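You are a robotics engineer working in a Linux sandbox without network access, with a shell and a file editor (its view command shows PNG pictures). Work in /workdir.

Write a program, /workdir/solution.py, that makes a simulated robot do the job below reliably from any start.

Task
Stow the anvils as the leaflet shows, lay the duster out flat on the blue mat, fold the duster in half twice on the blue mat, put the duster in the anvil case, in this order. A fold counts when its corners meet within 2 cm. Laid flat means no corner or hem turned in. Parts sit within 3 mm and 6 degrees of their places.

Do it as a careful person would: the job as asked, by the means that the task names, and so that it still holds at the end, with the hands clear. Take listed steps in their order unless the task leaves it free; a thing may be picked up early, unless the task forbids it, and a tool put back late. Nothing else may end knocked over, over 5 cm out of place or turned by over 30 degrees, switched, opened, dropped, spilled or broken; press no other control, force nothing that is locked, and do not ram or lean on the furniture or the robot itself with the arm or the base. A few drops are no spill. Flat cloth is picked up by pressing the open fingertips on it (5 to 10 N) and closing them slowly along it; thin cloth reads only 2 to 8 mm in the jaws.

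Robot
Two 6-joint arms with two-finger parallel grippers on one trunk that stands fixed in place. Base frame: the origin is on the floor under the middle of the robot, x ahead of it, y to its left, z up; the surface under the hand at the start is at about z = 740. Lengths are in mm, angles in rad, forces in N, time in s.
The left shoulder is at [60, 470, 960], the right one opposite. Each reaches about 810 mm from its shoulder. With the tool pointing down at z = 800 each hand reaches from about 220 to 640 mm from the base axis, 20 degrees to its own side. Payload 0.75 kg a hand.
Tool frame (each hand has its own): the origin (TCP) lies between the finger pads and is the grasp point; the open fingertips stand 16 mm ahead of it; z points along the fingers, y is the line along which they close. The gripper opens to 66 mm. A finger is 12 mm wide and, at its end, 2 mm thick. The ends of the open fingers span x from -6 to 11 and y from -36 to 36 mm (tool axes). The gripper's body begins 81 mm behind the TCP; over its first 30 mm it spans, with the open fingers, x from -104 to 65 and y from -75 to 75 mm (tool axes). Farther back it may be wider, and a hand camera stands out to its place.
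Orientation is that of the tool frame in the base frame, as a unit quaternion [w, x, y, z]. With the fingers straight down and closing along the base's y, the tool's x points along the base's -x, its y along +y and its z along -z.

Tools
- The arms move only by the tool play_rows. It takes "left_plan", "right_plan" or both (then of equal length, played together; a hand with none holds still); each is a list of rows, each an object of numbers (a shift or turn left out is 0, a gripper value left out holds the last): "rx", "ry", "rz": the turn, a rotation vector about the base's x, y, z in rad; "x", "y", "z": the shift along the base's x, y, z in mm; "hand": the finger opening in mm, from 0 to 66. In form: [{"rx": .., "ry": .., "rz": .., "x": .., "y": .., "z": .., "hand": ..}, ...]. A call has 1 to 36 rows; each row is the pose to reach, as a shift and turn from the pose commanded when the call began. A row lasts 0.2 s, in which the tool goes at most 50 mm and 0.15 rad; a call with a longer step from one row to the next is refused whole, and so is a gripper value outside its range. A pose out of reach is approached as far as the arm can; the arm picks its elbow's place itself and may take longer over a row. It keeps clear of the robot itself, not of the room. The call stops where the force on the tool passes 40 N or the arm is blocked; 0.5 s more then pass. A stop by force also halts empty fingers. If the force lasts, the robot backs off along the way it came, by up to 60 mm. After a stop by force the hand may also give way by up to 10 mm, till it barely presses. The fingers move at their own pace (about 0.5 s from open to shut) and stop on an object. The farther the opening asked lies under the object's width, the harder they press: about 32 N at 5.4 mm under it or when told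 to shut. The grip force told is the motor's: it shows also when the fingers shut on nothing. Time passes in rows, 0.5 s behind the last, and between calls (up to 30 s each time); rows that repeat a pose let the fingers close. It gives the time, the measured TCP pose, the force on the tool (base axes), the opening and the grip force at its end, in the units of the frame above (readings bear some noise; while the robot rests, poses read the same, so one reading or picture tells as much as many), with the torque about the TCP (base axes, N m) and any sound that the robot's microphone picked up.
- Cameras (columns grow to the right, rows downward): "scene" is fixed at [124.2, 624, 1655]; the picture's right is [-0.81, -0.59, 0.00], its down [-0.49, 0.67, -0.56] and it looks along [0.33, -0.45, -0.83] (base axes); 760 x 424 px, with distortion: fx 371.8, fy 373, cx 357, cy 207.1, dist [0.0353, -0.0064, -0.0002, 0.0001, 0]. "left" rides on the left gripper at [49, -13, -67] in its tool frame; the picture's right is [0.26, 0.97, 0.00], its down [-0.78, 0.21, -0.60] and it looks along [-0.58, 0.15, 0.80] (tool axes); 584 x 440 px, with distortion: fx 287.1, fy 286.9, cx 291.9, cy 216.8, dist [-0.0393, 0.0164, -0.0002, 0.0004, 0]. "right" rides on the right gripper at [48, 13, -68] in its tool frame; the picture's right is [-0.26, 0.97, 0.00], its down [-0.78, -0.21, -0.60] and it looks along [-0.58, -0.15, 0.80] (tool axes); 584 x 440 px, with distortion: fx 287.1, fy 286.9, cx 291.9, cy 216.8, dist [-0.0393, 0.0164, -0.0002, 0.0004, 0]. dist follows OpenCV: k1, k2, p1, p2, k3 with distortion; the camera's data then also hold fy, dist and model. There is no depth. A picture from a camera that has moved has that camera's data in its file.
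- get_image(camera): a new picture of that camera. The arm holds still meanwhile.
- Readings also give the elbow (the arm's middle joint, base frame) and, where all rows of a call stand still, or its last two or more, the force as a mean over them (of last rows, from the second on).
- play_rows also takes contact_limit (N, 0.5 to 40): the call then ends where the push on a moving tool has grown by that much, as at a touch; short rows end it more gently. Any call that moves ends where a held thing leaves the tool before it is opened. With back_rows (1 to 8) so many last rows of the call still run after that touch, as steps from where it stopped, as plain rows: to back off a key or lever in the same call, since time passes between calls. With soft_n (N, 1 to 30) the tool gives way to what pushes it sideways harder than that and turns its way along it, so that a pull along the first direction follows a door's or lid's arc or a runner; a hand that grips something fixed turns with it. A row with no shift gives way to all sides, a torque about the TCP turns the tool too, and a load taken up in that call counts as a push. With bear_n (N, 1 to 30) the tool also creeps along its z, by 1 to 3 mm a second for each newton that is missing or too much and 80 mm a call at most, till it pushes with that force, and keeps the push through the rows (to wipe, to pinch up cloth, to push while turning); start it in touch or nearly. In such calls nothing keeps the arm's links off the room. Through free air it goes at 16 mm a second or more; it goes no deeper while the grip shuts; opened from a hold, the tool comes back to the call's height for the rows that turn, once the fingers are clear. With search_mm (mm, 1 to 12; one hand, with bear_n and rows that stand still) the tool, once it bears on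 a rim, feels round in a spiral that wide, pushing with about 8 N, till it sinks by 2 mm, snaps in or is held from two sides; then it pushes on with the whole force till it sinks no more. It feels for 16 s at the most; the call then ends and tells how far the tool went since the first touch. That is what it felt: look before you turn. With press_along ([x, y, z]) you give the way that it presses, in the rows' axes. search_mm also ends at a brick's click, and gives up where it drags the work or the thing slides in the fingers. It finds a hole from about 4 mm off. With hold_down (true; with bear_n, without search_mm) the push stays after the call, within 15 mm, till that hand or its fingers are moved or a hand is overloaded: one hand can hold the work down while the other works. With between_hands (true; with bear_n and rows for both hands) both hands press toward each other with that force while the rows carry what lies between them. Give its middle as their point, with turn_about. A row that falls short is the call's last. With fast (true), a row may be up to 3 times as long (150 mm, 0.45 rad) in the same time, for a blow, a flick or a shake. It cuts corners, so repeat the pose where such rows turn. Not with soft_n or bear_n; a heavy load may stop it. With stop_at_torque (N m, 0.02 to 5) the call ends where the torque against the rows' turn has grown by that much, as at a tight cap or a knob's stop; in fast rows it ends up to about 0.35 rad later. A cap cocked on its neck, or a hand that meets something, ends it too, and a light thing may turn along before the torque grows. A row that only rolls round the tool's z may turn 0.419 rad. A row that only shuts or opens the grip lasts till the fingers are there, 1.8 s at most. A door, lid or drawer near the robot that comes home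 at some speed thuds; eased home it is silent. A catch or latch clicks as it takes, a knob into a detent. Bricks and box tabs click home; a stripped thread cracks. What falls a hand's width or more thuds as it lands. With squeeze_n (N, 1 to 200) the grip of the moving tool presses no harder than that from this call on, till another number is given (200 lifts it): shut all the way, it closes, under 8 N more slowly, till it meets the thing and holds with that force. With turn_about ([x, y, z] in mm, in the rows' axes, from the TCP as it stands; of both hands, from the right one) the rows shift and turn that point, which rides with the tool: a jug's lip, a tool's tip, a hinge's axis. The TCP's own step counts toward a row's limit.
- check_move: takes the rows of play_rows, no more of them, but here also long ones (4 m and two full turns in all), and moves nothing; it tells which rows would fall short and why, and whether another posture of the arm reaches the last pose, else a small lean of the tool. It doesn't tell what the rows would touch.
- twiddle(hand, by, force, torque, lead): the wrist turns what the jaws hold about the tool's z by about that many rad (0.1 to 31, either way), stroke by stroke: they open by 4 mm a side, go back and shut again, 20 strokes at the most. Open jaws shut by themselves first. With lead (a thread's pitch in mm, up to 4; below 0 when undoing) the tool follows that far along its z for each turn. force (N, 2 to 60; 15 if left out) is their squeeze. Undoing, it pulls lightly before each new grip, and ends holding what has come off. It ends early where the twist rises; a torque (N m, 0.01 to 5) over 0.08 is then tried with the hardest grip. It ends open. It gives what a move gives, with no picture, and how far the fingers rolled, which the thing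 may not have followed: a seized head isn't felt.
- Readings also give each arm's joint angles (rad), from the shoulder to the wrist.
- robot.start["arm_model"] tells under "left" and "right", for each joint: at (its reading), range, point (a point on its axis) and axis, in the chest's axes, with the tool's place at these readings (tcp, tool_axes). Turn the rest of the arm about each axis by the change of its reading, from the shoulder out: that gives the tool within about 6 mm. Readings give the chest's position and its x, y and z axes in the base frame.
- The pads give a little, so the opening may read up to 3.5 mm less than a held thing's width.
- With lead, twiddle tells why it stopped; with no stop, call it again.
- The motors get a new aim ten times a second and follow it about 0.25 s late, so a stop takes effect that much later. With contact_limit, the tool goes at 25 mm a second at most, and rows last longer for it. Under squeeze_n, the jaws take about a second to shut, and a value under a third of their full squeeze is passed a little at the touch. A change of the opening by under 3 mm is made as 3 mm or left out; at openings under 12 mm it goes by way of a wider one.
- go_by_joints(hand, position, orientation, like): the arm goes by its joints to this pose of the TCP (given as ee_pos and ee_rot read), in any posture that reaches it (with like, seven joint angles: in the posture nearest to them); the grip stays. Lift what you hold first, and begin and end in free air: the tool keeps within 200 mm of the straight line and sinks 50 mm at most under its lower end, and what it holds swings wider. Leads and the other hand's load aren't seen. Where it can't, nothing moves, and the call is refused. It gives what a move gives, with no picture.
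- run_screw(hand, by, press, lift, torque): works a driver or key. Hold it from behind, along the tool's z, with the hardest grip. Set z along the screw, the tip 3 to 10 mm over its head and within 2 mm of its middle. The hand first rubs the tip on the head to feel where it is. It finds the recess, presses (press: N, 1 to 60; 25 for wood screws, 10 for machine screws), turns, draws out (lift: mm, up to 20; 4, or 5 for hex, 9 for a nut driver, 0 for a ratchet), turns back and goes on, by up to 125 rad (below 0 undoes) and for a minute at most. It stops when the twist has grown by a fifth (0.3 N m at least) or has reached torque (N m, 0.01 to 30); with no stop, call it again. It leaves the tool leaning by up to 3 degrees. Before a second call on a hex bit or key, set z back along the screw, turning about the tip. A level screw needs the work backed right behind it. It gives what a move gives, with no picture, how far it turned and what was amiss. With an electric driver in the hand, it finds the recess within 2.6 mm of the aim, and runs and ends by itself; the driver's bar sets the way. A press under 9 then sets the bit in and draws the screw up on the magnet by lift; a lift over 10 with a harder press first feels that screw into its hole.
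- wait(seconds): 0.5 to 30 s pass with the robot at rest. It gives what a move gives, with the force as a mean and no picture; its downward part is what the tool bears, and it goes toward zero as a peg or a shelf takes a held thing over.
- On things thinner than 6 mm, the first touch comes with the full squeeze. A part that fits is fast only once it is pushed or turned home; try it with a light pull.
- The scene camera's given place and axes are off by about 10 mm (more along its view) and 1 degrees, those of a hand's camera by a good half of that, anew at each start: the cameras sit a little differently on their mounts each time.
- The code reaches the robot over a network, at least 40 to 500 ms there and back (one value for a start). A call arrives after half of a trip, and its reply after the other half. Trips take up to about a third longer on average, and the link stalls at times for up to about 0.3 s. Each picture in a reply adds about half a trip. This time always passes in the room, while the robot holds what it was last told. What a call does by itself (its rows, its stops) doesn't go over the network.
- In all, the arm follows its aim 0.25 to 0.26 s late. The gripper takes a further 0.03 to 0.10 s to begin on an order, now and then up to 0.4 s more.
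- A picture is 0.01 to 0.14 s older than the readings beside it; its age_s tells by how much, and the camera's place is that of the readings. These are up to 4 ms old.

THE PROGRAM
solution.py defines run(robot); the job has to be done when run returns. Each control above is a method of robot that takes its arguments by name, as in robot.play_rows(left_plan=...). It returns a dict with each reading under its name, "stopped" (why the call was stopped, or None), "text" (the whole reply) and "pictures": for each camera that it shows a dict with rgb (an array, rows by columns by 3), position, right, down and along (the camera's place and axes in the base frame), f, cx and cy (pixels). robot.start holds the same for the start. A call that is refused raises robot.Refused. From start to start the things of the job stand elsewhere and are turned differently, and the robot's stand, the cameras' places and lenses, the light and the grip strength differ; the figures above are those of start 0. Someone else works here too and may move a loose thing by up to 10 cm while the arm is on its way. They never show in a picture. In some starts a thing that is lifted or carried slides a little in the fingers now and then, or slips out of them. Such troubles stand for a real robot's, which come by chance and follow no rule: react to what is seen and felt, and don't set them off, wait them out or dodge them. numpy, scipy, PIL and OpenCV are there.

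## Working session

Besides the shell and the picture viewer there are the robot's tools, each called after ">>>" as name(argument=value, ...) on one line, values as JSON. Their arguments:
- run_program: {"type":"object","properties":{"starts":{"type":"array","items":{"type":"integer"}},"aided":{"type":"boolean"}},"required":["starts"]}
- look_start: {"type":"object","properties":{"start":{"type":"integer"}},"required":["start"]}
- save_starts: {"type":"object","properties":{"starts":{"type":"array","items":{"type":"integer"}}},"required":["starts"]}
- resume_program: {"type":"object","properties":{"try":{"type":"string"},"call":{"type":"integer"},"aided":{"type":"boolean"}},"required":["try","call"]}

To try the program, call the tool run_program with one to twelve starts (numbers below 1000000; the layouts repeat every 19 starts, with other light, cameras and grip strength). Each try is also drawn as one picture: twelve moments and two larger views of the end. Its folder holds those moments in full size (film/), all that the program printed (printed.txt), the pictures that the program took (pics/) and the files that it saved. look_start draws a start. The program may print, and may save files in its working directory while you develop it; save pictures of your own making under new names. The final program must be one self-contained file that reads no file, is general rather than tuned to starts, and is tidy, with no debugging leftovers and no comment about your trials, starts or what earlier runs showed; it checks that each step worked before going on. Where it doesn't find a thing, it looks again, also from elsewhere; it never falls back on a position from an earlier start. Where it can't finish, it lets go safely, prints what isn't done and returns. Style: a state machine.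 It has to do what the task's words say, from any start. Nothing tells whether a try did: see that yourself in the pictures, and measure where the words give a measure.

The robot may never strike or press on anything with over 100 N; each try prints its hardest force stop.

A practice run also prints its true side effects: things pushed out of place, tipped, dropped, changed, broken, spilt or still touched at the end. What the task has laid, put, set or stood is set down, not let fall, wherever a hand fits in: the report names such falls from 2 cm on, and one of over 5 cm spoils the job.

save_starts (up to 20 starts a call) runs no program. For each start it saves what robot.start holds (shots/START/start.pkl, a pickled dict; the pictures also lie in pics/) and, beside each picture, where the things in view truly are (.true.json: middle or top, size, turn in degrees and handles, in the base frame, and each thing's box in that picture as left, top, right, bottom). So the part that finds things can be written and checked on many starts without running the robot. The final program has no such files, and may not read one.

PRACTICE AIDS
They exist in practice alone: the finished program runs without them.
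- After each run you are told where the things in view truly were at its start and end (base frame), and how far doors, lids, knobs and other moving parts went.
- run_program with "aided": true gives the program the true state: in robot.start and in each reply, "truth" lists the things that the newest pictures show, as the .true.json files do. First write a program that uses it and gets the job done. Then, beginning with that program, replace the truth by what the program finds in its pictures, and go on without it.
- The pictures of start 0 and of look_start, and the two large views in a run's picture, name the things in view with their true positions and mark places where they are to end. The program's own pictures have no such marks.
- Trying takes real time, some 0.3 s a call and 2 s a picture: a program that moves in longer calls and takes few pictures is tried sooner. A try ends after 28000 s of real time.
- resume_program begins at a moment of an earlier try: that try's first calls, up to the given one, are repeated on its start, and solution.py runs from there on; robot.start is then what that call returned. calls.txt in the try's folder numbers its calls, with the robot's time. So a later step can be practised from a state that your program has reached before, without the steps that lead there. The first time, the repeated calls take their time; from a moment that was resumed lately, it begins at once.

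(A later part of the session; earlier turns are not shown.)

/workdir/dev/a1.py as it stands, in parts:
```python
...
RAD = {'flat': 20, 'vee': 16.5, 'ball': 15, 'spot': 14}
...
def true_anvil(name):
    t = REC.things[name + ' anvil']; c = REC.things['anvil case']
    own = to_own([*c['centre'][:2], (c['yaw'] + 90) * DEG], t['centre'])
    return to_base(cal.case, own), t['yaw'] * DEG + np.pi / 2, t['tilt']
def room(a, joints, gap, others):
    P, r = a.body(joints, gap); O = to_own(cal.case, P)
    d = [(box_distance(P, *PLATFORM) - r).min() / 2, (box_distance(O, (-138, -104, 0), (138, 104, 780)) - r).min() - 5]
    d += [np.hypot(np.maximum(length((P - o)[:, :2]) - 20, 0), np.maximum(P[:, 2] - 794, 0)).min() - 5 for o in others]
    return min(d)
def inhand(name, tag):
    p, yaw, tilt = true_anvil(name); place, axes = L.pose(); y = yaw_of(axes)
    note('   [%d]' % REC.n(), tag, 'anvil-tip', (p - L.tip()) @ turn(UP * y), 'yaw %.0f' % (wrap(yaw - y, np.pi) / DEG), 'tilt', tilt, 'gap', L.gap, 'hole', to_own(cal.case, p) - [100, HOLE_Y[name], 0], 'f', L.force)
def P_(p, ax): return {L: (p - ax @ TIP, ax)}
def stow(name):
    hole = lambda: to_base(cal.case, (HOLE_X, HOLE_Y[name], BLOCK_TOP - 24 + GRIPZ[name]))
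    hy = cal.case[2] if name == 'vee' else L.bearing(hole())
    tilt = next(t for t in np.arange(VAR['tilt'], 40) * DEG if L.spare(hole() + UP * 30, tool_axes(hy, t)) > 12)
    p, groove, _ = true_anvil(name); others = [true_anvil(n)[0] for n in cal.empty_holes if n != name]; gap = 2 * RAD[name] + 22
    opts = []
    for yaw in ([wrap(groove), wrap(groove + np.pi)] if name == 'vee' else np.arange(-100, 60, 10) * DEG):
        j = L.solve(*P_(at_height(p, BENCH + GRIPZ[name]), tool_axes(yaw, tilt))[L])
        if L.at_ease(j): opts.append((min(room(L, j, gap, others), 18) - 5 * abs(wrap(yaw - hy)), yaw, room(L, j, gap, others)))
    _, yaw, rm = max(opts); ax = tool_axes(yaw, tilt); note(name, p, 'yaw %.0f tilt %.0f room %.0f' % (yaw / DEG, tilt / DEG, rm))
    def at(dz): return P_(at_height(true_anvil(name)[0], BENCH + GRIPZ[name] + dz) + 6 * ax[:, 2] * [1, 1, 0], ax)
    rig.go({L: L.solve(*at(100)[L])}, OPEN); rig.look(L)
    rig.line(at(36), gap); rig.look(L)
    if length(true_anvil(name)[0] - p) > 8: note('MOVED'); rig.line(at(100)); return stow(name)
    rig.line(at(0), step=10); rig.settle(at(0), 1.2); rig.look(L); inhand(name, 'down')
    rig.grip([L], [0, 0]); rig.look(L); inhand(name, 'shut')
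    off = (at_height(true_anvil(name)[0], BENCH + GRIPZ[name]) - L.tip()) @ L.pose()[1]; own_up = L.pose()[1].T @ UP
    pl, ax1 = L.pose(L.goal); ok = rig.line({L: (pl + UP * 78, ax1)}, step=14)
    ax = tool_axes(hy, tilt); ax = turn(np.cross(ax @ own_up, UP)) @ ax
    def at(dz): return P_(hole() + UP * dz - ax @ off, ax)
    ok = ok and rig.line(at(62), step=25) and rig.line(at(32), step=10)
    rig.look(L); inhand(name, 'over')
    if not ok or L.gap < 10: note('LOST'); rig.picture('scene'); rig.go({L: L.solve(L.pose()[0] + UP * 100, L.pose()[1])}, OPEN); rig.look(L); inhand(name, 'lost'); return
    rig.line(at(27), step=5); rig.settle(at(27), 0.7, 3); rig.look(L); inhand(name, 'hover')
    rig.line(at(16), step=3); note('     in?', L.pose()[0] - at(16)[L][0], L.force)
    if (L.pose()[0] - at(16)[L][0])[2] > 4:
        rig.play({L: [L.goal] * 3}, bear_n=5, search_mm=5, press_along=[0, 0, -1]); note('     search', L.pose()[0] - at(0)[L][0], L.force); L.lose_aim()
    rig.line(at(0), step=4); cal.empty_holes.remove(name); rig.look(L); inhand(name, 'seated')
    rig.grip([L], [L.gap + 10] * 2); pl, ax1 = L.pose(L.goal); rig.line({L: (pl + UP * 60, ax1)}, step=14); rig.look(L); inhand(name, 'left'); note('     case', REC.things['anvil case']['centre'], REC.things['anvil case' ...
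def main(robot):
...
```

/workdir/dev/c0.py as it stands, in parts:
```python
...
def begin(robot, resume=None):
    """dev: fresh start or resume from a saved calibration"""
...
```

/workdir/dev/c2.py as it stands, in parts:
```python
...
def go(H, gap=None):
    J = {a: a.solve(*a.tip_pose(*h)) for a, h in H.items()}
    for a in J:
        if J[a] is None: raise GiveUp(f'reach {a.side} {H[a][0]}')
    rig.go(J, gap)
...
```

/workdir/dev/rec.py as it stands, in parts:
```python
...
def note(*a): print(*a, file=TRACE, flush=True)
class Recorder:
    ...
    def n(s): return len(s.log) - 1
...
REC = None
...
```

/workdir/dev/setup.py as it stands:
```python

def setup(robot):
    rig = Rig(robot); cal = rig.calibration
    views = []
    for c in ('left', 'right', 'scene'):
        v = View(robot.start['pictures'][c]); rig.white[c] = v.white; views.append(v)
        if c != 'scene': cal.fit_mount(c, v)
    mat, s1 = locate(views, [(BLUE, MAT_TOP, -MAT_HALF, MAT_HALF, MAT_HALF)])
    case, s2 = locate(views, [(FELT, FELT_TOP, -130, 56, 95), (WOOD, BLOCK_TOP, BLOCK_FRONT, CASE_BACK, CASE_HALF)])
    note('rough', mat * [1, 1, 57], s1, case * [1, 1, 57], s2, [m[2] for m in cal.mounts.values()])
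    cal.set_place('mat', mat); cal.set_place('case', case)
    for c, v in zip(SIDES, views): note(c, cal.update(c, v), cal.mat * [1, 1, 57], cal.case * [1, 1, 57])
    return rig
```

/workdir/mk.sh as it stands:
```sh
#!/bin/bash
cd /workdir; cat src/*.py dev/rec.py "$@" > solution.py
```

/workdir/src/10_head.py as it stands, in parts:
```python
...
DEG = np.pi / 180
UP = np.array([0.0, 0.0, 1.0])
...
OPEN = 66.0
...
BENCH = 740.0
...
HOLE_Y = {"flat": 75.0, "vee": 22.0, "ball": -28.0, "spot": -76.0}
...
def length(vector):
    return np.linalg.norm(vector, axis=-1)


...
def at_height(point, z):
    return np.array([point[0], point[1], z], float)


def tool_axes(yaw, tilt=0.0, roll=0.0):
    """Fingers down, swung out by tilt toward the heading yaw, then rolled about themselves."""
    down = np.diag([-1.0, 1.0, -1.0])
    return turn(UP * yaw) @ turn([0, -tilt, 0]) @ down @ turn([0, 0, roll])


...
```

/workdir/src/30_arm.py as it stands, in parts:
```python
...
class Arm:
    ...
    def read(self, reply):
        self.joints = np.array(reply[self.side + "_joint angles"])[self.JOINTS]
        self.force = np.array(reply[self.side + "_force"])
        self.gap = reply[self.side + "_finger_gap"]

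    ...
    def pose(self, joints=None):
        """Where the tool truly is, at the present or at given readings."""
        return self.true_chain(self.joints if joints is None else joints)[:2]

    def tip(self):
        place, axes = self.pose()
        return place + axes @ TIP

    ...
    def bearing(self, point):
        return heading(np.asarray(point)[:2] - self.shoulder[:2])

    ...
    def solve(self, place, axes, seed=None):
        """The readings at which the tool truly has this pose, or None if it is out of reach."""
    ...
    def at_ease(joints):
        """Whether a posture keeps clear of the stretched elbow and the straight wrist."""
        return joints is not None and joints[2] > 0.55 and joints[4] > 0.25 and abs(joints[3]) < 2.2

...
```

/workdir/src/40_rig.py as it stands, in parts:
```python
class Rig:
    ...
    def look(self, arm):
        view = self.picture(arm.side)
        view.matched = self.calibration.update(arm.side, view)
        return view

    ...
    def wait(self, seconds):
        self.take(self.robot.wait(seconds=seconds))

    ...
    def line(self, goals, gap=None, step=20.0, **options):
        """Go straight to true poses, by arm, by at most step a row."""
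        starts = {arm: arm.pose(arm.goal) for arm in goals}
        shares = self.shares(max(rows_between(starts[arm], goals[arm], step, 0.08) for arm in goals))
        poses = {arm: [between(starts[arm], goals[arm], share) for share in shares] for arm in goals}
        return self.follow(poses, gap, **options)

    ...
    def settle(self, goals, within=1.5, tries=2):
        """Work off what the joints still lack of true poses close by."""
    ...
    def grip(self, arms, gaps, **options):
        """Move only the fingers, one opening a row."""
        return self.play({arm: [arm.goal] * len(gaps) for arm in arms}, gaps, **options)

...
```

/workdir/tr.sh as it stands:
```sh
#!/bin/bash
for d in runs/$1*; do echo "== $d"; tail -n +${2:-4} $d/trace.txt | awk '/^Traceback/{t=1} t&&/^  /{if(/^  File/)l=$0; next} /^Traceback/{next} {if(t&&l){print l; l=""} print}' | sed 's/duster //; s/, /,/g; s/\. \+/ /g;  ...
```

View /workdir/tmp/a.png

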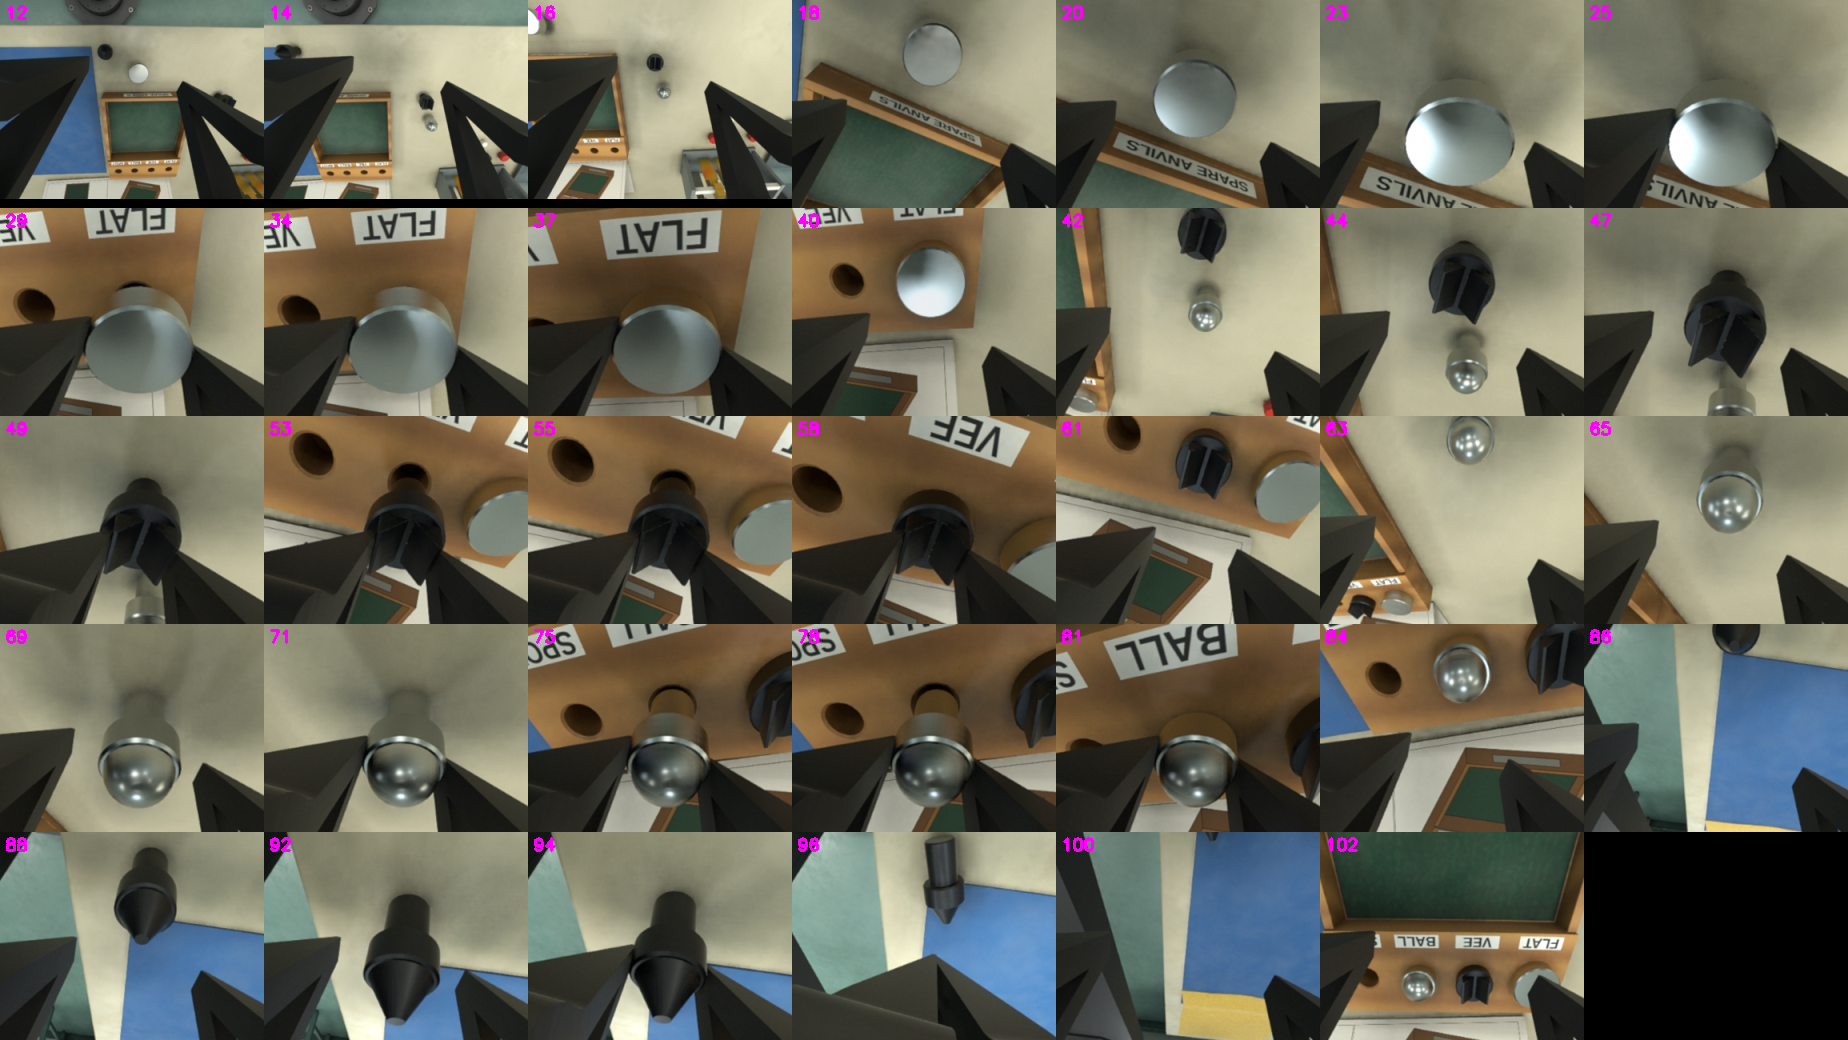

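```bash
cd /workdir && python - <<'E'
s=open('dev/a1.py').read()
s=s.replace("    rig.line(at(27), step=5); rig.settle(at(27), 0.7, 3); rig.look(L); inhand(name, 'hover')\n","")
s=s.replace("rig.settle(at(0), 1.2); rig.look(L); inhand(name, 'down')","rig.look(L); inhand(name, 'down')")
s=s.replace("rig.look(L); inhand(name, 'shut')","pass").replace("; rig.look(L); inhand(name, 'seated')","")
s=s.replace("rig.go({L: L.solve(*at(100)[L])}, OPEN); rig.look(L)","rig.go({L: L.solve(*at(100)[L])}, OPEN)")
s=s.replace("rig.go({L: L.solve(L.pose()[0] + UP * 100, L.pose()[1])}, OPEN)","go({L: (at_height(L.tip(), 900) - [20, 0, 0], tool_axes(-0.26, -0.2))}, OPEN)")
s=s.replace(", REC.things[name + ' anvil'])",")")
open('dev/a1.py','w').write(s)
E
./mk.sh dev/setup.py dev/c0.py dev/c2.py dev/a1.py
```

```text
(no output)
```

>>> run_program(starts=[1,2,3,4,6,7,9,10,12,13], aided=true)

```text
start 1: the program ran to its end; ended at 114 s after 78 calls; force stops 0; side effects: none; picture: runs/033_start1/film.png
truly, at the start (base frame, mm): flat anvil middle [389.0, 484.0, 760.0], turned -168.0 degrees; vee anvil middle [293.0, 381.0, 763.0], turned -87.0 degrees; ball anvil middle [297.0, 320.0, 765.0], turned -93.0 degrees; spot anvil middle [302.0, 257.0, 767.0], turned 33.0 degrees; duster middle [490.0, -375.0, 734.0], its own corners [[356.0, -469.0, 668.0], [636.0, -471.0, 688.0], [619.0, -232.0, 741.0], [338.0, -255.0, 741.0]], 86% lying open; blue mat top [485.0, -25.0, 742.0], turned -90.0 degrees; anvil case top [488.0, 295.0, 748.0], turned -90.0 degrees; anvil case middle [525.0, 295.0, 760.0], turned -90.0 degrees; brass test panel middle [697.0, 630.0, 810.0], turned -90.0 degrees; red terminal nut middle [620.0, 645.0, 751.0], turned 90.0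 degrees
truly, at the end (base frame, mm): flat anvil middle [624.0, 370.0, 776.0], turned -168.0 degrees; vee anvil middle [625.0, 316.0, 779.0], turned -90.0 degrees; ball anvil middle [624.0, 267.0, 781.0], turned -53.0 degrees; spot anvil middle [625.0, 220.0, 783.0], turned 69.0 degrees; duster middle [490.0, -375.0, 734.0], its own corners [[356.0, -469.0, 668.0], [636.0, -471.0, 688.0], [619.0, -232.0, 741.0], [338.0, -255.0, 741.0]], 86% lying open; blue mat top [485.0, -25.0, 742.0], turned -90.0 degrees; anvil case top [488.0, 295.0, 748.0], turned -90.0 degrees; anvil case middle [525.0, 295.0, 760.0], turned -90.0 degrees; leaflet middle [881.0, 140.0, 873.0], turned -89.0 degrees; brass test panel middle [697.0, 630.0, 810.0], turned -90.0 degrees; nickel anode middle [763.0, 605.0, 810.0], turned -90.0 degrees; red terminal nut middle [620.0, 645.0, 751.0], turned 90.0 degrees; end cap middle [560.0, 680.0, 749.0], turned 90.0 degrees; brass test panel middle [697.0, 680.0, 810.0], turned -90.0 degrees; nickel anode middle [763.0, 655.0, 810.0], turned -90.0 degrees; electrode stand middle [730.0, 680.0, 797.0], turned -90.0 degrees

start 2: the program ran to its end; ended at 148 s after 78 calls; force stops 0; side effects: none; picture: runs/033_start2/film.png
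truly, at the start (base frame, mm): flat anvil middle [375.0, 476.0, 760.0], turned 47.0 degrees; vee anvil middle [310.0, 388.0, 763.0], turned 111.0 degrees; ball anvil middle [336.0, 327.0, 765.0], turned -102.0 degrees; spot anvil middle [309.0, 252.0, 767.0], turned 49.0 degrees; duster middle [557.0, -354.0, 739.0], its own corners [[395.0, -478.0, 727.0], [673.0, -474.0, 687.0], [713.0, -237.0, 741.0], [434.0, -202.0, 743.0]], 98% lying open; blue mat top [485.0, -25.0, 742.0], turned -90.0 degrees; anvil case top [488.0, 295.0, 748.0], turned -90.0 degrees; anvil case middle [525.0, 295.0, 760.0], turned -90.0 degrees
truly, at the end (base frame, mm): flat anvil middle [624.0, 370.0, 776.0], turned 47.0 degrees; vee anvil middle [624.0, 317.0, 779.0], turned 90.0 degrees; ball anvil middle [624.0, 267.0, 781.0], turned -101.0 degrees; spot anvil middle [624.0, 219.0, 783.0], turned 85.0 degrees; duster middle [557.0, -354.0, 739.0], its own corners [[395.0, -478.0, 727.0], [673.0, -474.0, 687.0], [713.0, -237.0, 741.0], [434.0, -202.0, 743.0]], 98% lying open; blue mat top [485.0, -25.0, 742.0], turned -90.0 degrees; anvil case top [488.0, 295.0, 748.0], turned -90.0 degrees; anvil case middle [525.0, 295.0, 760.0], turned -90.0 degrees; leaflet middle [875.0, 160.0, 873.0], turned -102.0 degrees; brass test panel middle [697.0, 630.0, 810.0], turned -90.0 degrees; red terminal nut middle [620.0, 645.0, 751.0], turned 90.0 degrees; brass test panel middle [697.0, 680.0, 810.0], turned -90.0 degrees; end cap middle [560.0, 680.0, 749.0], turned 90.0 degrees; nickel anode middle [763.0, 655.0, 810.0], turned -90.0 degrees; electrode stand middle [730.0, 680.0, 797.0], turned -90.0 degrees; black terminal nut middle [620.0, 705.0, 751.0], turned 90.0 degrees

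start 3: the program ran to its end; ended at 136 s after 82 calls; force stops 0; side effects: none; picture: runs/033_start3/film.png
truly, at the start (base frame, mm): flat anvil middle [303.0, 350.0, 760.0], turned -96.0 degrees; vee anvil middle [337.0, 555.0, 763.0], turned -157.0 degrees; ball anvil middle [510.0, 568.0, 765.0], turned 74.0 degrees; spot anvil middle [321.0, 433.0, 767.0], turned -15.0 degrees; duster middle [546.0, -207.0, 741.0], its own corners [[472.0, -396.0, 723.0], [729.0, -286.0, 742.0], [618.0, -25.0, 743.0], [361.0, -139.0, 741.0]], 100% lying open; blue mat top [485.0, 75.0, 742.0], turned -90.0 degrees; anvil case top [488.0, 395.0, 748.0], turned -90.0 degrees; anvil case middle [525.0, 395.0, 760.0], turned -90.0 degrees
truly, at the end (base frame, mm): flat anvil middle [624.0, 470.0, 776.0], turned -69.0 degrees; vee anvil middle [624.0, 417.0, 779.0], turned -90.0 degrees; ball anvil middle [625.0, 367.0, 781.0], turned 72.0 degrees; spot anvil middle [624.0, 319.0, 783.0], turned -10.0 degrees; duster middle [546.0, -207.0, 741.0], its own corners [[472.0, -396.0, 723.0], [729.0, -286.0, 742.0], [618.0, -25.0, 743.0], [361.0, -139.0, 741.0]], 100% lying open; blue mat top [485.0, 75.0, 742.0], turned -90.0 degrees; anvil case top [488.0, 395.0, 748.0], turned -90.0 degrees; anvil case middle [525.0, 395.0, 760.0], turned -90.0 degrees; leaflet middle [821.0, 306.0, 873.0], turned -88.0 degrees; brass test panel middle [697.0, 730.0, 810.0], turned -90.0 degrees; nickel anode middle [763.0, 705.0, 810.0], turned -90.0 degrees; red terminal nut middle [620.0, 745.0, 751.0], turned 90.0 degrees; brass test panel middle [697.0, 780.0, 810.0], turned -90.0 degrees; nickel anode middle [763.0, 755.0, 810.0], turned -90.0 degrees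; electrode stand middle [730.0, 780.0, 797.0], turned -90.0 degrees

start 4: the program ran to its end; ended at 122 s after 78 calls; force stops 0; side effects: none; picture: runs/033_start4/film.png
truly, at the start (base frame, mm): flat anvil middle [436.0, 460.0, 760.0], turned 37.0 degrees; vee anvil middle [289.0, 445.0, 763.0], turned -110.0 degrees; ball anvil middle [347.0, 379.0, 765.0], turned 53.0 degrees; spot anvil middle [327.0, 255.0, 767.0], turned 136.0 degrees; duster middle [493.0, -366.0, 736.0], its own corners [[322.0, -475.0, 722.0], [598.0, -470.0, 666.0], [658.0, -262.0, 741.0], [381.0, -207.0, 744.0]], 92% lying open; blue mat top [485.0, -25.0, 742.0], turned -90.0 degrees; anvil case top [488.0, 295.0, 748.0], turned -90.0 degrees; anvil case middle [525.0, 295.0, 760.0], turned -90.0 degrees
truly, at the end (base frame, mm): flat anvil middle [625.0, 370.0, 776.0], turned 37.0 degrees; vee anvil middle [624.0, 317.0, 779.0], turned -91.0 degrees; ball anvil middle [625.0, 267.0, 781.0], turned 52.0 degrees; spot anvil middle [624.0, 219.0, 783.0], turned 131.0 degrees; duster middle [493.0, -366.0, 736.0], its own corners [[322.0, -475.0, 722.0], [598.0, -470.0, 666.0], [658.0, -262.0, 741.0], [381.0, -207.0, 744.0]], 92% lying open; blue mat top [485.0, -25.0, 742.0], turned -90.0 degrees; anvil case top [488.0, 295.0, 748.0], turned -90.0 degrees; anvil case middle [525.0, 295.0, 760.0], turned -90.0 degrees; leaflet middle [816.0, 62.0, 873.0], turned -91.0 degrees; brass test panel middle [697.0, 630.0, 810.0], turned -90.0 degrees; nickel anode middle [763.0, 605.0, 810.0], turned -90.0 degrees; red terminal nut middle [620.0, 645.0, 751.0], turned 90.0 degrees; end cap middle [560.0, 680.0, 749.0], turned 90.0 degrees; brass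 test panel middle [697.0, 680.0, 810.0], turned -90.0 degrees; nickel anode middle [763.0, 655.0, 810.0], turned -90.0 degrees; electrode stand middle [730.0, 680.0, 797.0], turned -90.0 degrees

start 6: the program ran to its end; ended at 119 s after 78 calls; force stops 0; side effects: none; picture: runs/033_start6/film.png
truly, at the start (base frame, mm): flat anvil middle [343.0, 164.0, 760.0], turned -93.0 degrees; vee anvil middle [349.0, 400.0, 763.0], turned 170.0 degrees; ball anvil middle [328.0, 241.0, 765.0], turned -102.0 degrees; spot anvil middle [299.0, 110.0, 767.0], turned -85.0 degrees; duster middle [524.0, -404.0, 741.0], its own corners [[336.0, -491.0, 741.0], [600.0, -587.0, 734.0], [702.0, -324.0, 741.0], [439.0, -227.0, 743.0]], 100% lying open; blue mat top [485.0, -125.0, 742.0], turned -90.0 degrees; anvil case top [488.0, 195.0, 748.0], turned -90.0 degrees; anvil case middle [525.0, 195.0, 760.0], turned -90.0 degrees
truly, at the end (base frame, mm): flat anvil middle [624.0, 270.0, 776.0], turned -122.0 degrees; vee anvil middle [624.0, 218.0, 779.0], turned 89.0 degrees; ball anvil middle [624.0, 168.0, 781.0], turned -110.0 degrees; spot anvil middle [625.0, 119.0, 783.0], turned -27.0 degrees; duster middle [524.0, -404.0, 741.0], its own corners [[336.0, -491.0, 741.0], [600.0, -587.0, 734.0], [702.0, -324.0, 741.0], [439.0, -227.0, 743.0]], 100% lying open; blue mat top [485.0, -125.0, 742.0], turned -90.0 degrees; anvil case top [488.0, 195.0, 748.0], turned -90.0 degrees; anvil case middle [525.0, 195.0, 760.0], turned -90.0 degrees; brass test panel middle [697.0, 530.0, 810.0], turned -90.0 degrees; nickel anode middle [763.0, 505.0, 810.0], turned -90.0 degrees; leaflet middle [848.0, -96.0, 873.0], turned -84.0 degrees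; end cap middle [560.0, 580.0, 749.0], turned 90.0 degrees; brass test panel middle [697.0, 580.0, 810.0], turned -90.0 degrees; nickel anode middle [763.0, 555.0, 810.0], turned -90.0 degrees; electrode stand middle [730.0, 580.0, 797.0], turned -90.0 degrees

start 7: the program ran to its end; ended at 122 s after 75 calls; force stops 0; side effects: none; picture: runs/033_start7/film.png
truly, at the start (base frame, mm): flat anvil middle [291.0, 264.0, 760.0], turned -109.0 degrees; vee anvil middle [445.0, 455.0, 763.0], turned -130.0 degrees; ball anvil middle [340.0, 328.0, 765.0], turned 49.0 degrees; spot anvil middle [307.0, 194.0, 767.0], turned -101.0 degrees; duster middle [468.0, -336.0, 740.0], its own corners [[348.0, -487.0, 708.0], [625.0, -459.0, 742.0], [584.0, -179.0, 743.0], [306.0, -224.0, 743.0]], 100% lying open; blue mat top [485.0, -25.0, 742.0], turned -90.0 degrees; anvil case top [488.0, 295.0, 748.0], turned -90.0 degrees; anvil case middle [525.0, 295.0, 760.0], turned -90.0 degrees; red terminal nut middle [620.0, 645.0, 751.0], turned 90.0 degrees; brass test panel middle [697.0, 630.0, 810.0], turned -90.0 degrees; end cap middle [560.0, 680.0, 749.0], turned 90.0 degrees
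truly, at the end (base frame, mm): flat anvil middle [290.0, 264.0, 760.0], turned -113.0 degrees; vee anvil middle [625.0, 317.0, 779.0], turned -90.0 degrees; ball anvil middle [624.0, 267.0, 781.0], turned 39.0 degrees; spot anvil middle [624.0, 219.0, 783.0], turned -76.0 degrees; duster middle [468.0, -336.0, 740.0], its own corners [[348.0, -487.0, 708.0], [625.0, -459.0, 742.0], [584.0, -179.0, 743.0], [306.0, -224.0, 743.0]], 100% lying open; blue mat top [485.0, -25.0, 742.0], turned -90.0 degrees; anvil case top [488.0, 295.0, 748.0], turned -90.0 degrees; anvil case middle [525.0, 295.0, 760.0], turned -90.0 degrees; leaflet middle [833.0, 222.0, 873.0], turned -75.0 degrees; nickel anode middle [763.0, 605.0, 810.0], turned -90.0 degrees; end cap middle [560.0, 680.0, 749.0], turned 90.0 degrees; nickel anode middle [763.0, 655.0, 810.0], turned -90.0 degrees; electrode stand middle [730.0, 680.0, 797.0], turned -90.0 degrees

start 9: the program ran to its end; ended at 124 s after 82 calls; force stops 0; side effects: none; picture: runs/033_start9/film.png
truly, at the start (base frame, mm): flat anvil middle [342.0, 278.0, 760.0], turned -99.0 degrees; vee anvil middle [309.0, 382.0, 763.0], turned 5.0 degrees; ball anvil middle [470.0, 454.0, 765.0], turned 21.0 degrees; spot anvil middle [347.0, 214.0, 767.0], turned -99.0 degrees; duster middle [445.0, -344.0, 740.0], its own corners [[287.0, -476.0, 734.0], [566.0, -481.0, 705.0], [597.0, -221.0, 744.0], [317.0, -195.0, 743.0]], 100% lying open; blue mat top [485.0, -25.0, 742.0], turned -90.0 degrees; anvil case top [488.0, 295.0, 748.0], turned -90.0 degrees; anvil case middle [525.0, 295.0, 760.0], turned -90.0 degrees
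truly, at the end (base frame, mm): flat anvil middle [625.0, 371.0, 776.0], turned -89.0 degrees; vee anvil middle [624.0, 317.0, 779.0], turned 89.0 degrees; ball anvil middle [625.0, 267.0, 781.0], turned 20.0 degrees; spot anvil middle [624.0, 219.0, 783.0], turned -104.0 degrees; duster middle [445.0, -344.0, 740.0], its own corners [[287.0, -476.0, 734.0], [566.0, -481.0, 705.0], [597.0, -221.0, 744.0], [317.0, -195.0, 743.0]], 100% lying open; blue mat top [485.0, -25.0, 742.0], turned -90.0 degrees; anvil case top [488.0, 295.0, 748.0], turned -90.0 degrees; anvil case middle [525.0, 295.0, 760.0], turned -90.0 degrees; leaflet middle [822.0, 64.0, 873.0], turned -90.0 degrees; brass test panel middle [697.0, 630.0, 810.0], turned -90.0 degrees; nickel anode middle [763.0, 605.0, 810.0], turned -90.0 degrees; red terminal nut middle [620.0, 645.0, 751.0], turned 90.0 degrees; end cap middle [560.0, 680.0, 749.0], turned 90.0 degrees; brass test panel middle [697.0, 680.0, 810.0], turned -90.0 degrees; nickel anode middle [763.0, 655.0, 810.0], turned -90.0 degrees; electrode stand middle [730.0, 680.0, 797.0], turned -90.0 degrees

start 10: the program ran to its end; ended at 128 s after 78 calls; force stops 0; side effects: none; picture: runs/033_start10/film.png
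truly, at the start (base frame, mm): flat anvil middle [314.0, 291.0, 760.0], turned 90.0 degrees; vee anvil middle [487.0, 513.0, 763.0], turned -97.0 degrees; ball anvil middle [331.0, 349.0, 765.0], turned -163.0 degrees; spot anvil middle [402.0, 444.0, 767.0], turned 95.0 degrees; duster middle [520.0, -275.0, 741.0], its own corners [[395.0, -440.0, 741.0], [674.0, -402.0, 742.0], [641.0, -121.0, 743.0], [362.0, -158.0, 743.0]], 100% lying open; blue mat top [485.0, -25.0, 742.0], turned -90.0 degrees; anvil case top [488.0, 295.0, 748.0], turned -90.0 degrees; anvil case middle [525.0, 295.0, 760.0], turned -90.0 degrees
truly, at the end (base frame, mm): flat anvil middle [624.0, 371.0, 776.0], turned 41.0 degrees; vee anvil middle [625.0, 317.0, 779.0], turned -90.0 degrees; ball anvil middle [624.0, 268.0, 781.0], turned -163.0 degrees; spot anvil middle [625.0, 219.0, 783.0], turned 121.0 degrees; duster middle [520.0, -275.0, 741.0], its own corners [[395.0, -440.0, 741.0], [674.0, -402.0, 742.0], [641.0, -121.0, 743.0], [362.0, -158.0, 743.0]], 100% lying open; blue mat top [485.0, -25.0, 742.0], turned -90.0 degrees; anvil case top [488.0, 295.0, 748.0], turned -90.0 degrees; anvil case middle [525.0, 295.0, 760.0], turned -90.0 degrees; brass test panel middle [697.0, 630.0, 810.0], turned -90.0 degrees; nickel anode middle [763.0, 605.0, 810.0], turned -90.0 degrees; red terminal nut middle [620.0, 645.0, 751.0], turned 90.0 degrees; leaflet middle [850.0, 13.0, 873.0], turned -80.0 degrees; end cap middle [560.0, 680.0, 749.0], turned 90.0 degrees; brass test panel middle [697.0, 680.0, 810.0], turned -90.0 degrees; nickel anode middle [763.0, 655.0, 810.0], turned -90.0 degrees; electrode stand middle [730.0, 680.0, 797.0], turned -90.0 degrees

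start 12: the program ran to its end; ended at 139 s after 78 calls; force stops 0; side effects: none; picture: runs/033_start12/film.png
truly, at the start (base frame, mm): flat anvil middle [311.0, 203.0, 760.0], turned -113.0 degrees; vee anvil middle [361.0, 377.0, 763.0], turned -47.0 degrees; ball anvil middle [484.0, 415.0, 765.0], turned 87.0 degrees; spot anvil middle [315.0, 99.0, 767.0], turned -71.0 degrees; duster middle [481.0, -409.0, 741.0], its own corners [[334.0, -554.0, 741.0], [616.0, -556.0, 742.0], [623.0, -273.0, 743.0], [341.0, -270.0, 743.0]], 100% lying open; blue mat top [485.0, -125.0, 742.0], turned -90.0 degrees; anvil case top [488.0, 195.0, 748.0], turned -90.0 degrees; anvil case middle [525.0, 195.0, 760.0], turned -90.0 degrees
truly, at the end (base frame, mm): flat anvil middle [625.0, 271.0, 776.0], turned -112.0 degrees; vee anvil middle [625.0, 218.0, 779.0], turned -90.0 degrees; ball anvil middle [625.0, 167.0, 781.0], turned 93.0 degrees; spot anvil middle [625.0, 119.0, 783.0], turned -33.0 degrees; duster middle [481.0, -409.0, 741.0], its own corners [[334.0, -554.0, 741.0], [616.0, -556.0, 742.0], [623.0, -273.0, 743.0], [341.0, -270.0, 743.0]], 100% lying open; blue mat top [485.0, -125.0, 742.0], turned -90.0 degrees; anvil case top [488.0, 195.0, 748.0], turned -90.0 degrees; anvil case middle [525.0, 195.0, 760.0], turned -90.0 degrees; brass test panel middle [697.0, 530.0, 810.0], turned -90.0 degrees; nickel anode middle [763.0, 505.0, 810.0], turned -90.0 degrees; leaflet middle [879.0, -22.0, 873.0], turned -107.0 degrees; nickel anode middle [763.0, 555.0, 810.0], turned -90.0 degrees; electrode stand middle [730.0, 580.0, 797.0], turned -90.0 degrees

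start 13: the program ran to its end; ended at 146 s after 78 calls; force stops 0; side effects: none; picture: runs/033_start13/film.png
truly, at the start (base frame, mm): flat anvil middle [312.0, 223.0, 760.0], turned -93.0 degrees; vee anvil middle [310.0, 330.0, 763.0], turned 54.0 degrees; ball anvil middle [324.0, 406.0, 765.0], turned -50.0 degrees; spot anvil middle [292.0, 152.0, 767.0], turned -79.0 degrees; duster middle [540.0, -427.0, 734.0], its own corners [[354.0, -520.0, 733.0], [618.0, -519.0, 637.0], [718.0, -351.0, 741.0], [452.0, -257.0, 745.0]], 88% lying open; blue mat top [485.0, -75.0, 742.0], turned -90.0 degrees; anvil case top [488.0, 245.0, 748.0], turned -90.0 degrees; anvil case middle [525.0, 245.0, 760.0], turned -90.0 degrees
truly, at the end (base frame, mm): flat anvil middle [625.0, 320.0, 776.0], turned -139.0 degrees; vee anvil middle [625.0, 268.0, 779.0], turned 90.0 degrees; ball anvil middle [625.0, 218.0, 781.0], turned -45.0 degrees; spot anvil middle [624.0, 170.0, 783.0], turned -8.0 degrees; duster middle [540.0, -427.0, 734.0], its own corners [[354.0, -520.0, 733.0], [618.0, -519.0, 637.0], [718.0, -351.0, 741.0], [452.0, -257.0, 745.0]], 88% lying open; blue mat top [485.0, -75.0, 742.0], turned -90.0 degrees; anvil case top [488.0, 245.0, 748.0], turned -90.0 degrees; anvil case middle [525.0, 245.0, 760.0], turned -90.0 degrees; nickel anode middle [763.0, 555.0, 810.0], turned -90.0 degrees; red terminal nut middle [620.0, 595.0, 751.0], turned 90.0 degrees; end cap middle [560.0, 630.0, 749.0], turned 90.0 degrees; leaflet middle [856.0, -41.0, 873.0], turned -74.0 degrees; brass test panel middle [697.0, 630.0, 810.0], turned -90.0 degrees; nickel anode middle [763.0, 605.0, 810.0], turned -90.0 degrees; electrode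 stand middle [730.0, 630.0, 797.0], turned -90.0 degrees
```

```bash
cd /workdir; ./tr.sh 033 4 130 | grep -E "==|over|search|MOVED|LOST|lost|play_rows|Error|GiveUp" | sed 's/ f \[.*//; s/anvil-tip//; s/; the comm.*//'; ./tr.sh 033 4 130 | grep -E " left anvil" | sed 's/.*hole//; s/ f.*//' | tr '\n' ' '
```

```text
== runs/033_start1
 [26] over  [0.2 -0.1 -8.2] yaw -68 tilt 0 gap 39.1 hole [-2 0 804]
 [41] over  [0.1 0.2 -13.9] yaw -1 tilt 0 gap 22.4 hole [-2 2 808]
 [56] over  [0.5 -0.4 -1.4] yaw 57 tilt 1 gap 28.9 hole [-1 2 811]
 [71] over  [-1.4 0.4 1.1] yaw 3 tilt 1 gap 27.0 hole [-2 2 813]
== runs/033_start10
 [26] over  [-1.6 0.1 -9 ] yaw -40 tilt 1 gap 39.0 hole [-4 1 804]
 [41] over  [0.2 0.5 -14.3] yaw -1 tilt 1 gap 22.5 hole [-2 0 808]
 [56] over  [-0.2 0.1 -1.9] yaw -54 tilt 0 gap 29.0 hole [-2 1 812]
 [71] over  [-1.2 -0.2 -0.3] yaw 55 tilt 1 gap 27.0 hole [-1 1 813]
== runs/033_start12
 [26] over  [-1.3 0.4 -7.5] yaw -3 tilt 0 gap 39.3 hole [-2 4 802]
 [41] over  [1 0.5 -15.2] yaw -0 tilt 0 gap 22.5 hole [1 3 809]
 [56] over  [-2.3 -0.3 -1.8] yaw 30 tilt 0 gap 29.2 hole [-3 1 808]
 [71] over  [-0.7 0.1 1.2] yaw 88 tilt 0 gap 27.2 hole [1 3 812]
== runs/033_start13
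 [26] over  [-1.1 -0.3 -12.5] yaw -34 tilt 0 gap 38.9 hole [-1 0 801]
 [41] over  [-0.3 1 -15 ] yaw 0 tilt 0 gap 22.5 hole [-0 3 809]
 [56] over  [-0.2 0.5 -1.7] yaw 69 tilt 1 gap 29.2 hole [-1 1 810]
 [71] over  [-2.9 0.6 0.2] yaw -69 tilt 0 gap 27.1 hole [-1 4 813]
== runs/033_start2
 [26] over  [-0.9 0.3 -9.1] yaw -33 tilt 0 gap 38.9 hole [-3 1 803]
 [41] over  [-1.4 0.1 -13.6] yaw -0 tilt 0 gap 22.6 hole [-2 0 808]
 [56] over  [-1.6 -0.5 -2.1] yaw 9 tilt 0 gap 29.0 hole [-3 -1 809]
 [71] over  [-3.6 -0.7 -0.4] yaw 19 tilt 0 gap 27.3 hole [-3 0 813]
== runs/033_start3
MOVED
 [30] over  [-1.3 -1.9 -7.9] yaw 21 tilt 1 gap 39.2 hole [-2 -1 804]
 [45] over  [-2 -1.6 -13.8] yaw -0 tilt 1 gap 22.4 hole [-2 1 809]
 [60] over  [-0.6 -1.9 -3 ] yaw -7 tilt 1 gap 29.0 hole [-1 1 810]
 [75] over  [-0.6 -2.4 -0.8] yaw -85 tilt 1 gap 26.9 hole [-1 1 814]
== runs/033_start4
 [26] over  [-0.5 0.8 -8.1] yaw -42 tilt 0 gap 39.1 hole [0 1 805]
 [41] over  [-1.2 -0 -13.7] yaw -1 tilt 0 gap 22.3 hole [-3 -0 806]
 [56] over  [-1.6 0.3 -1.8] yaw -17 tilt 0 gap 28.9 hole [-3 1 808]
 [71] over  [-2.1 0.2 -0.4] yaw 65 tilt 0 gap 27.0 hole [-3 4 811]
== runs/033_start6
 [26] over  [-1.2 0.6 -7.7] yaw -12 tilt 0 gap 38.8 hole [-2 3 803]
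 [41] over  [-2.8 -0.2 -14.1] yaw -1 tilt 1 gap 22.4 hole [-2 2 807]
 [56] over  [-2.1 -0.4 -2.2] yaw 8 tilt 0 gap 28.9 hole [-1 2 810]
 [71] over  [-2 -0.1 0.4] yaw -85 tilt 0 gap 26.9 hole [0 2 811]
== runs/033_start7
 [23] play_rows stopped in row 5 (left hand): the held thing left the tool
 [24] over  [-1.7 -1.1 -65.5] yaw 37 tilt 0 gap 0.0 hole [-335 -106 760]
LOST
 [28] lost  [14.4 9 -146.3] yaw -8 tilt 0 gap 66.1 hole [-335 -106 760]
 [38] over  [2.5 -0.3 -18.1] yaw 0 tilt 5 gap 22.3 hole [-3 0 803]
 [53] over  [0.8 0.4 -1.7] yaw -31 tilt 1 gap 28.8 hole [-2 1 806]
 [68] over  [-1.3 -0.7 0.3] yaw 38 tilt 0 gap 26.8 hole [-2 0 813]
== runs/033_start9
MOVED
 [30] over  [0.5 0.2 -6.5] yaw 12 tilt 0 gap 38.7 hole [-1 2 804]
 [45] over  [-0.9 -0.1 -14.1] yaw -1 tilt 0 gap 22.4 hole [-1 1 810]
 [60] over  [-0.6 0.1 -2.6] yaw -50 tilt 0 gap 28.8 hole [-1 1 810]
 [75] over  [-0 0.5 -0 ] yaw 11 tilt 0 gap 26.8 hole [-2 0 813]
 [-1 -0 776]  [-0 -1 779]  [-1 -0 781]  [0 1 783]  [-1 1 776]  [0 -0 779]  [-1 1 781]  [0 0 783]  [0 1 776]  [-0 1 779]  [0 -0 781]  [-0 0 783]  [0 -0 776]  [-0 1 779]  [-0 1 781]  [-1 1 783]  [-1 -0 776]  [-1 0 779]  [-1 -0 781]  [-1 0 783]  [-1 0 776]  [-1 -0 779]  [0 0 781]  [-1 0 783]  [-0 0 776]  [-1 -0 779]  [0 0 781]  [-1 0 783]  [-1 0 776]  [-1 1 779]  [-1 1 781]  [0 0 783]  [0 -0 779]  [-1 -0 781]  [-1 0 783]  [-0 1 776]  [-1 0 779]  [0 0 781]  [-1 -0 783] 
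```

```bash
cd /workdir && cat > dev/a2.py <<'E'
def topple(name, spot, yaw2, by, z):
    p, groove, _ = true_anvil(name); others = [true_anvil(n)[0] for n in cal.empty_holes if n != name]; gap = 2 * RAD[name] + 22; opts = []; tilt = -10 * DEG
    for yaw in np.arange(-100, 60, 10) * DEG:
        j = L.solve(*P_(at_height(p, BENCH + 28), tool_axes(yaw, tilt))[L])
        if L.at_ease(j): opts.append((min(room(L, j, gap, others), 18) - 5 * abs(yaw), yaw))
    ax = tool_axes(max(opts)[1], tilt)
    def at(dz): return P_(at_height(true_anvil(name)[0], BENCH + 28 + dz), ax)
    rig.go({L: L.solve(*at(100)[L])}, OPEN); rig.line(at(36), gap); rig.look(L)
    if length(true_anvil(name)[0] - p) > 8: rig.line(at(100)); return topple(name, spot, yaw2, by, z)
    rig.line(at(0), step=10); rig.grip([L], [0, 0])
    ax2 = tool_axes(yaw2, tilt + by * DEG)
    if rig.line(at(100)) and rig.line(P_(at_height(spot, 900), ax2), step=30): rig.line(P_(at_height(spot, z), ax2))
    rig.grip([L], [66, 66]); pl, ax1 = L.pose(L.goal); rig.line({L: (at_height(pl, 920), ax1)})
def main(robot):
    begin(robot); rnd = np.random.default_rng(int(abs(cal.state).sum() * 1000)); yc = cal.case[1]
    def look_all(P):
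        for x, y in P: go({L: (np.array([x, yc + y, 940.]), tool_axes(-0.26, -0.2))}, OPEN); rig.look(L)
    look_all(((290, -40), (340, 170)))
    spots = rnd.permutation([(490, yc, 0), (430, yc - 200, 0), (560, yc + 200, 0), (0, 0, 0)]).astype(float)
    for name, s in zip(HOLE_Y, spots):
        if not s[0]: s = true_anvil(name)[0]; s[0] = max(s[0], 335)
        topple(name, s, L.bearing(s) + rnd.uniform(-0.6, 0.6), rnd.uniform(25, 42), 795 + 12 * (s[0] == 490))
    rig.wait(3); look_all(((290, -40), (340, 170), (480, 190), (430, 0), (370, -200)))
    for name in HOLE_Y:
        for k in range(2):
            p, yaw, tilt = true_anvil(name)
            try: go({L: (at_height(p, 850 - 20 * k), tool_axes(L.bearing(p) - k * 0.6, (5 - 20 * k) * DEG))}, OPEN); rig.look(L)
            except GiveUp as e: note(e)
        note(REC.n(), REC.things[name + ' anvil'])
E
./mk.sh dev/setup.py dev/c0.py dev/c2.py dev/a1.py dev/a2.py
```

```text
(no output)
```

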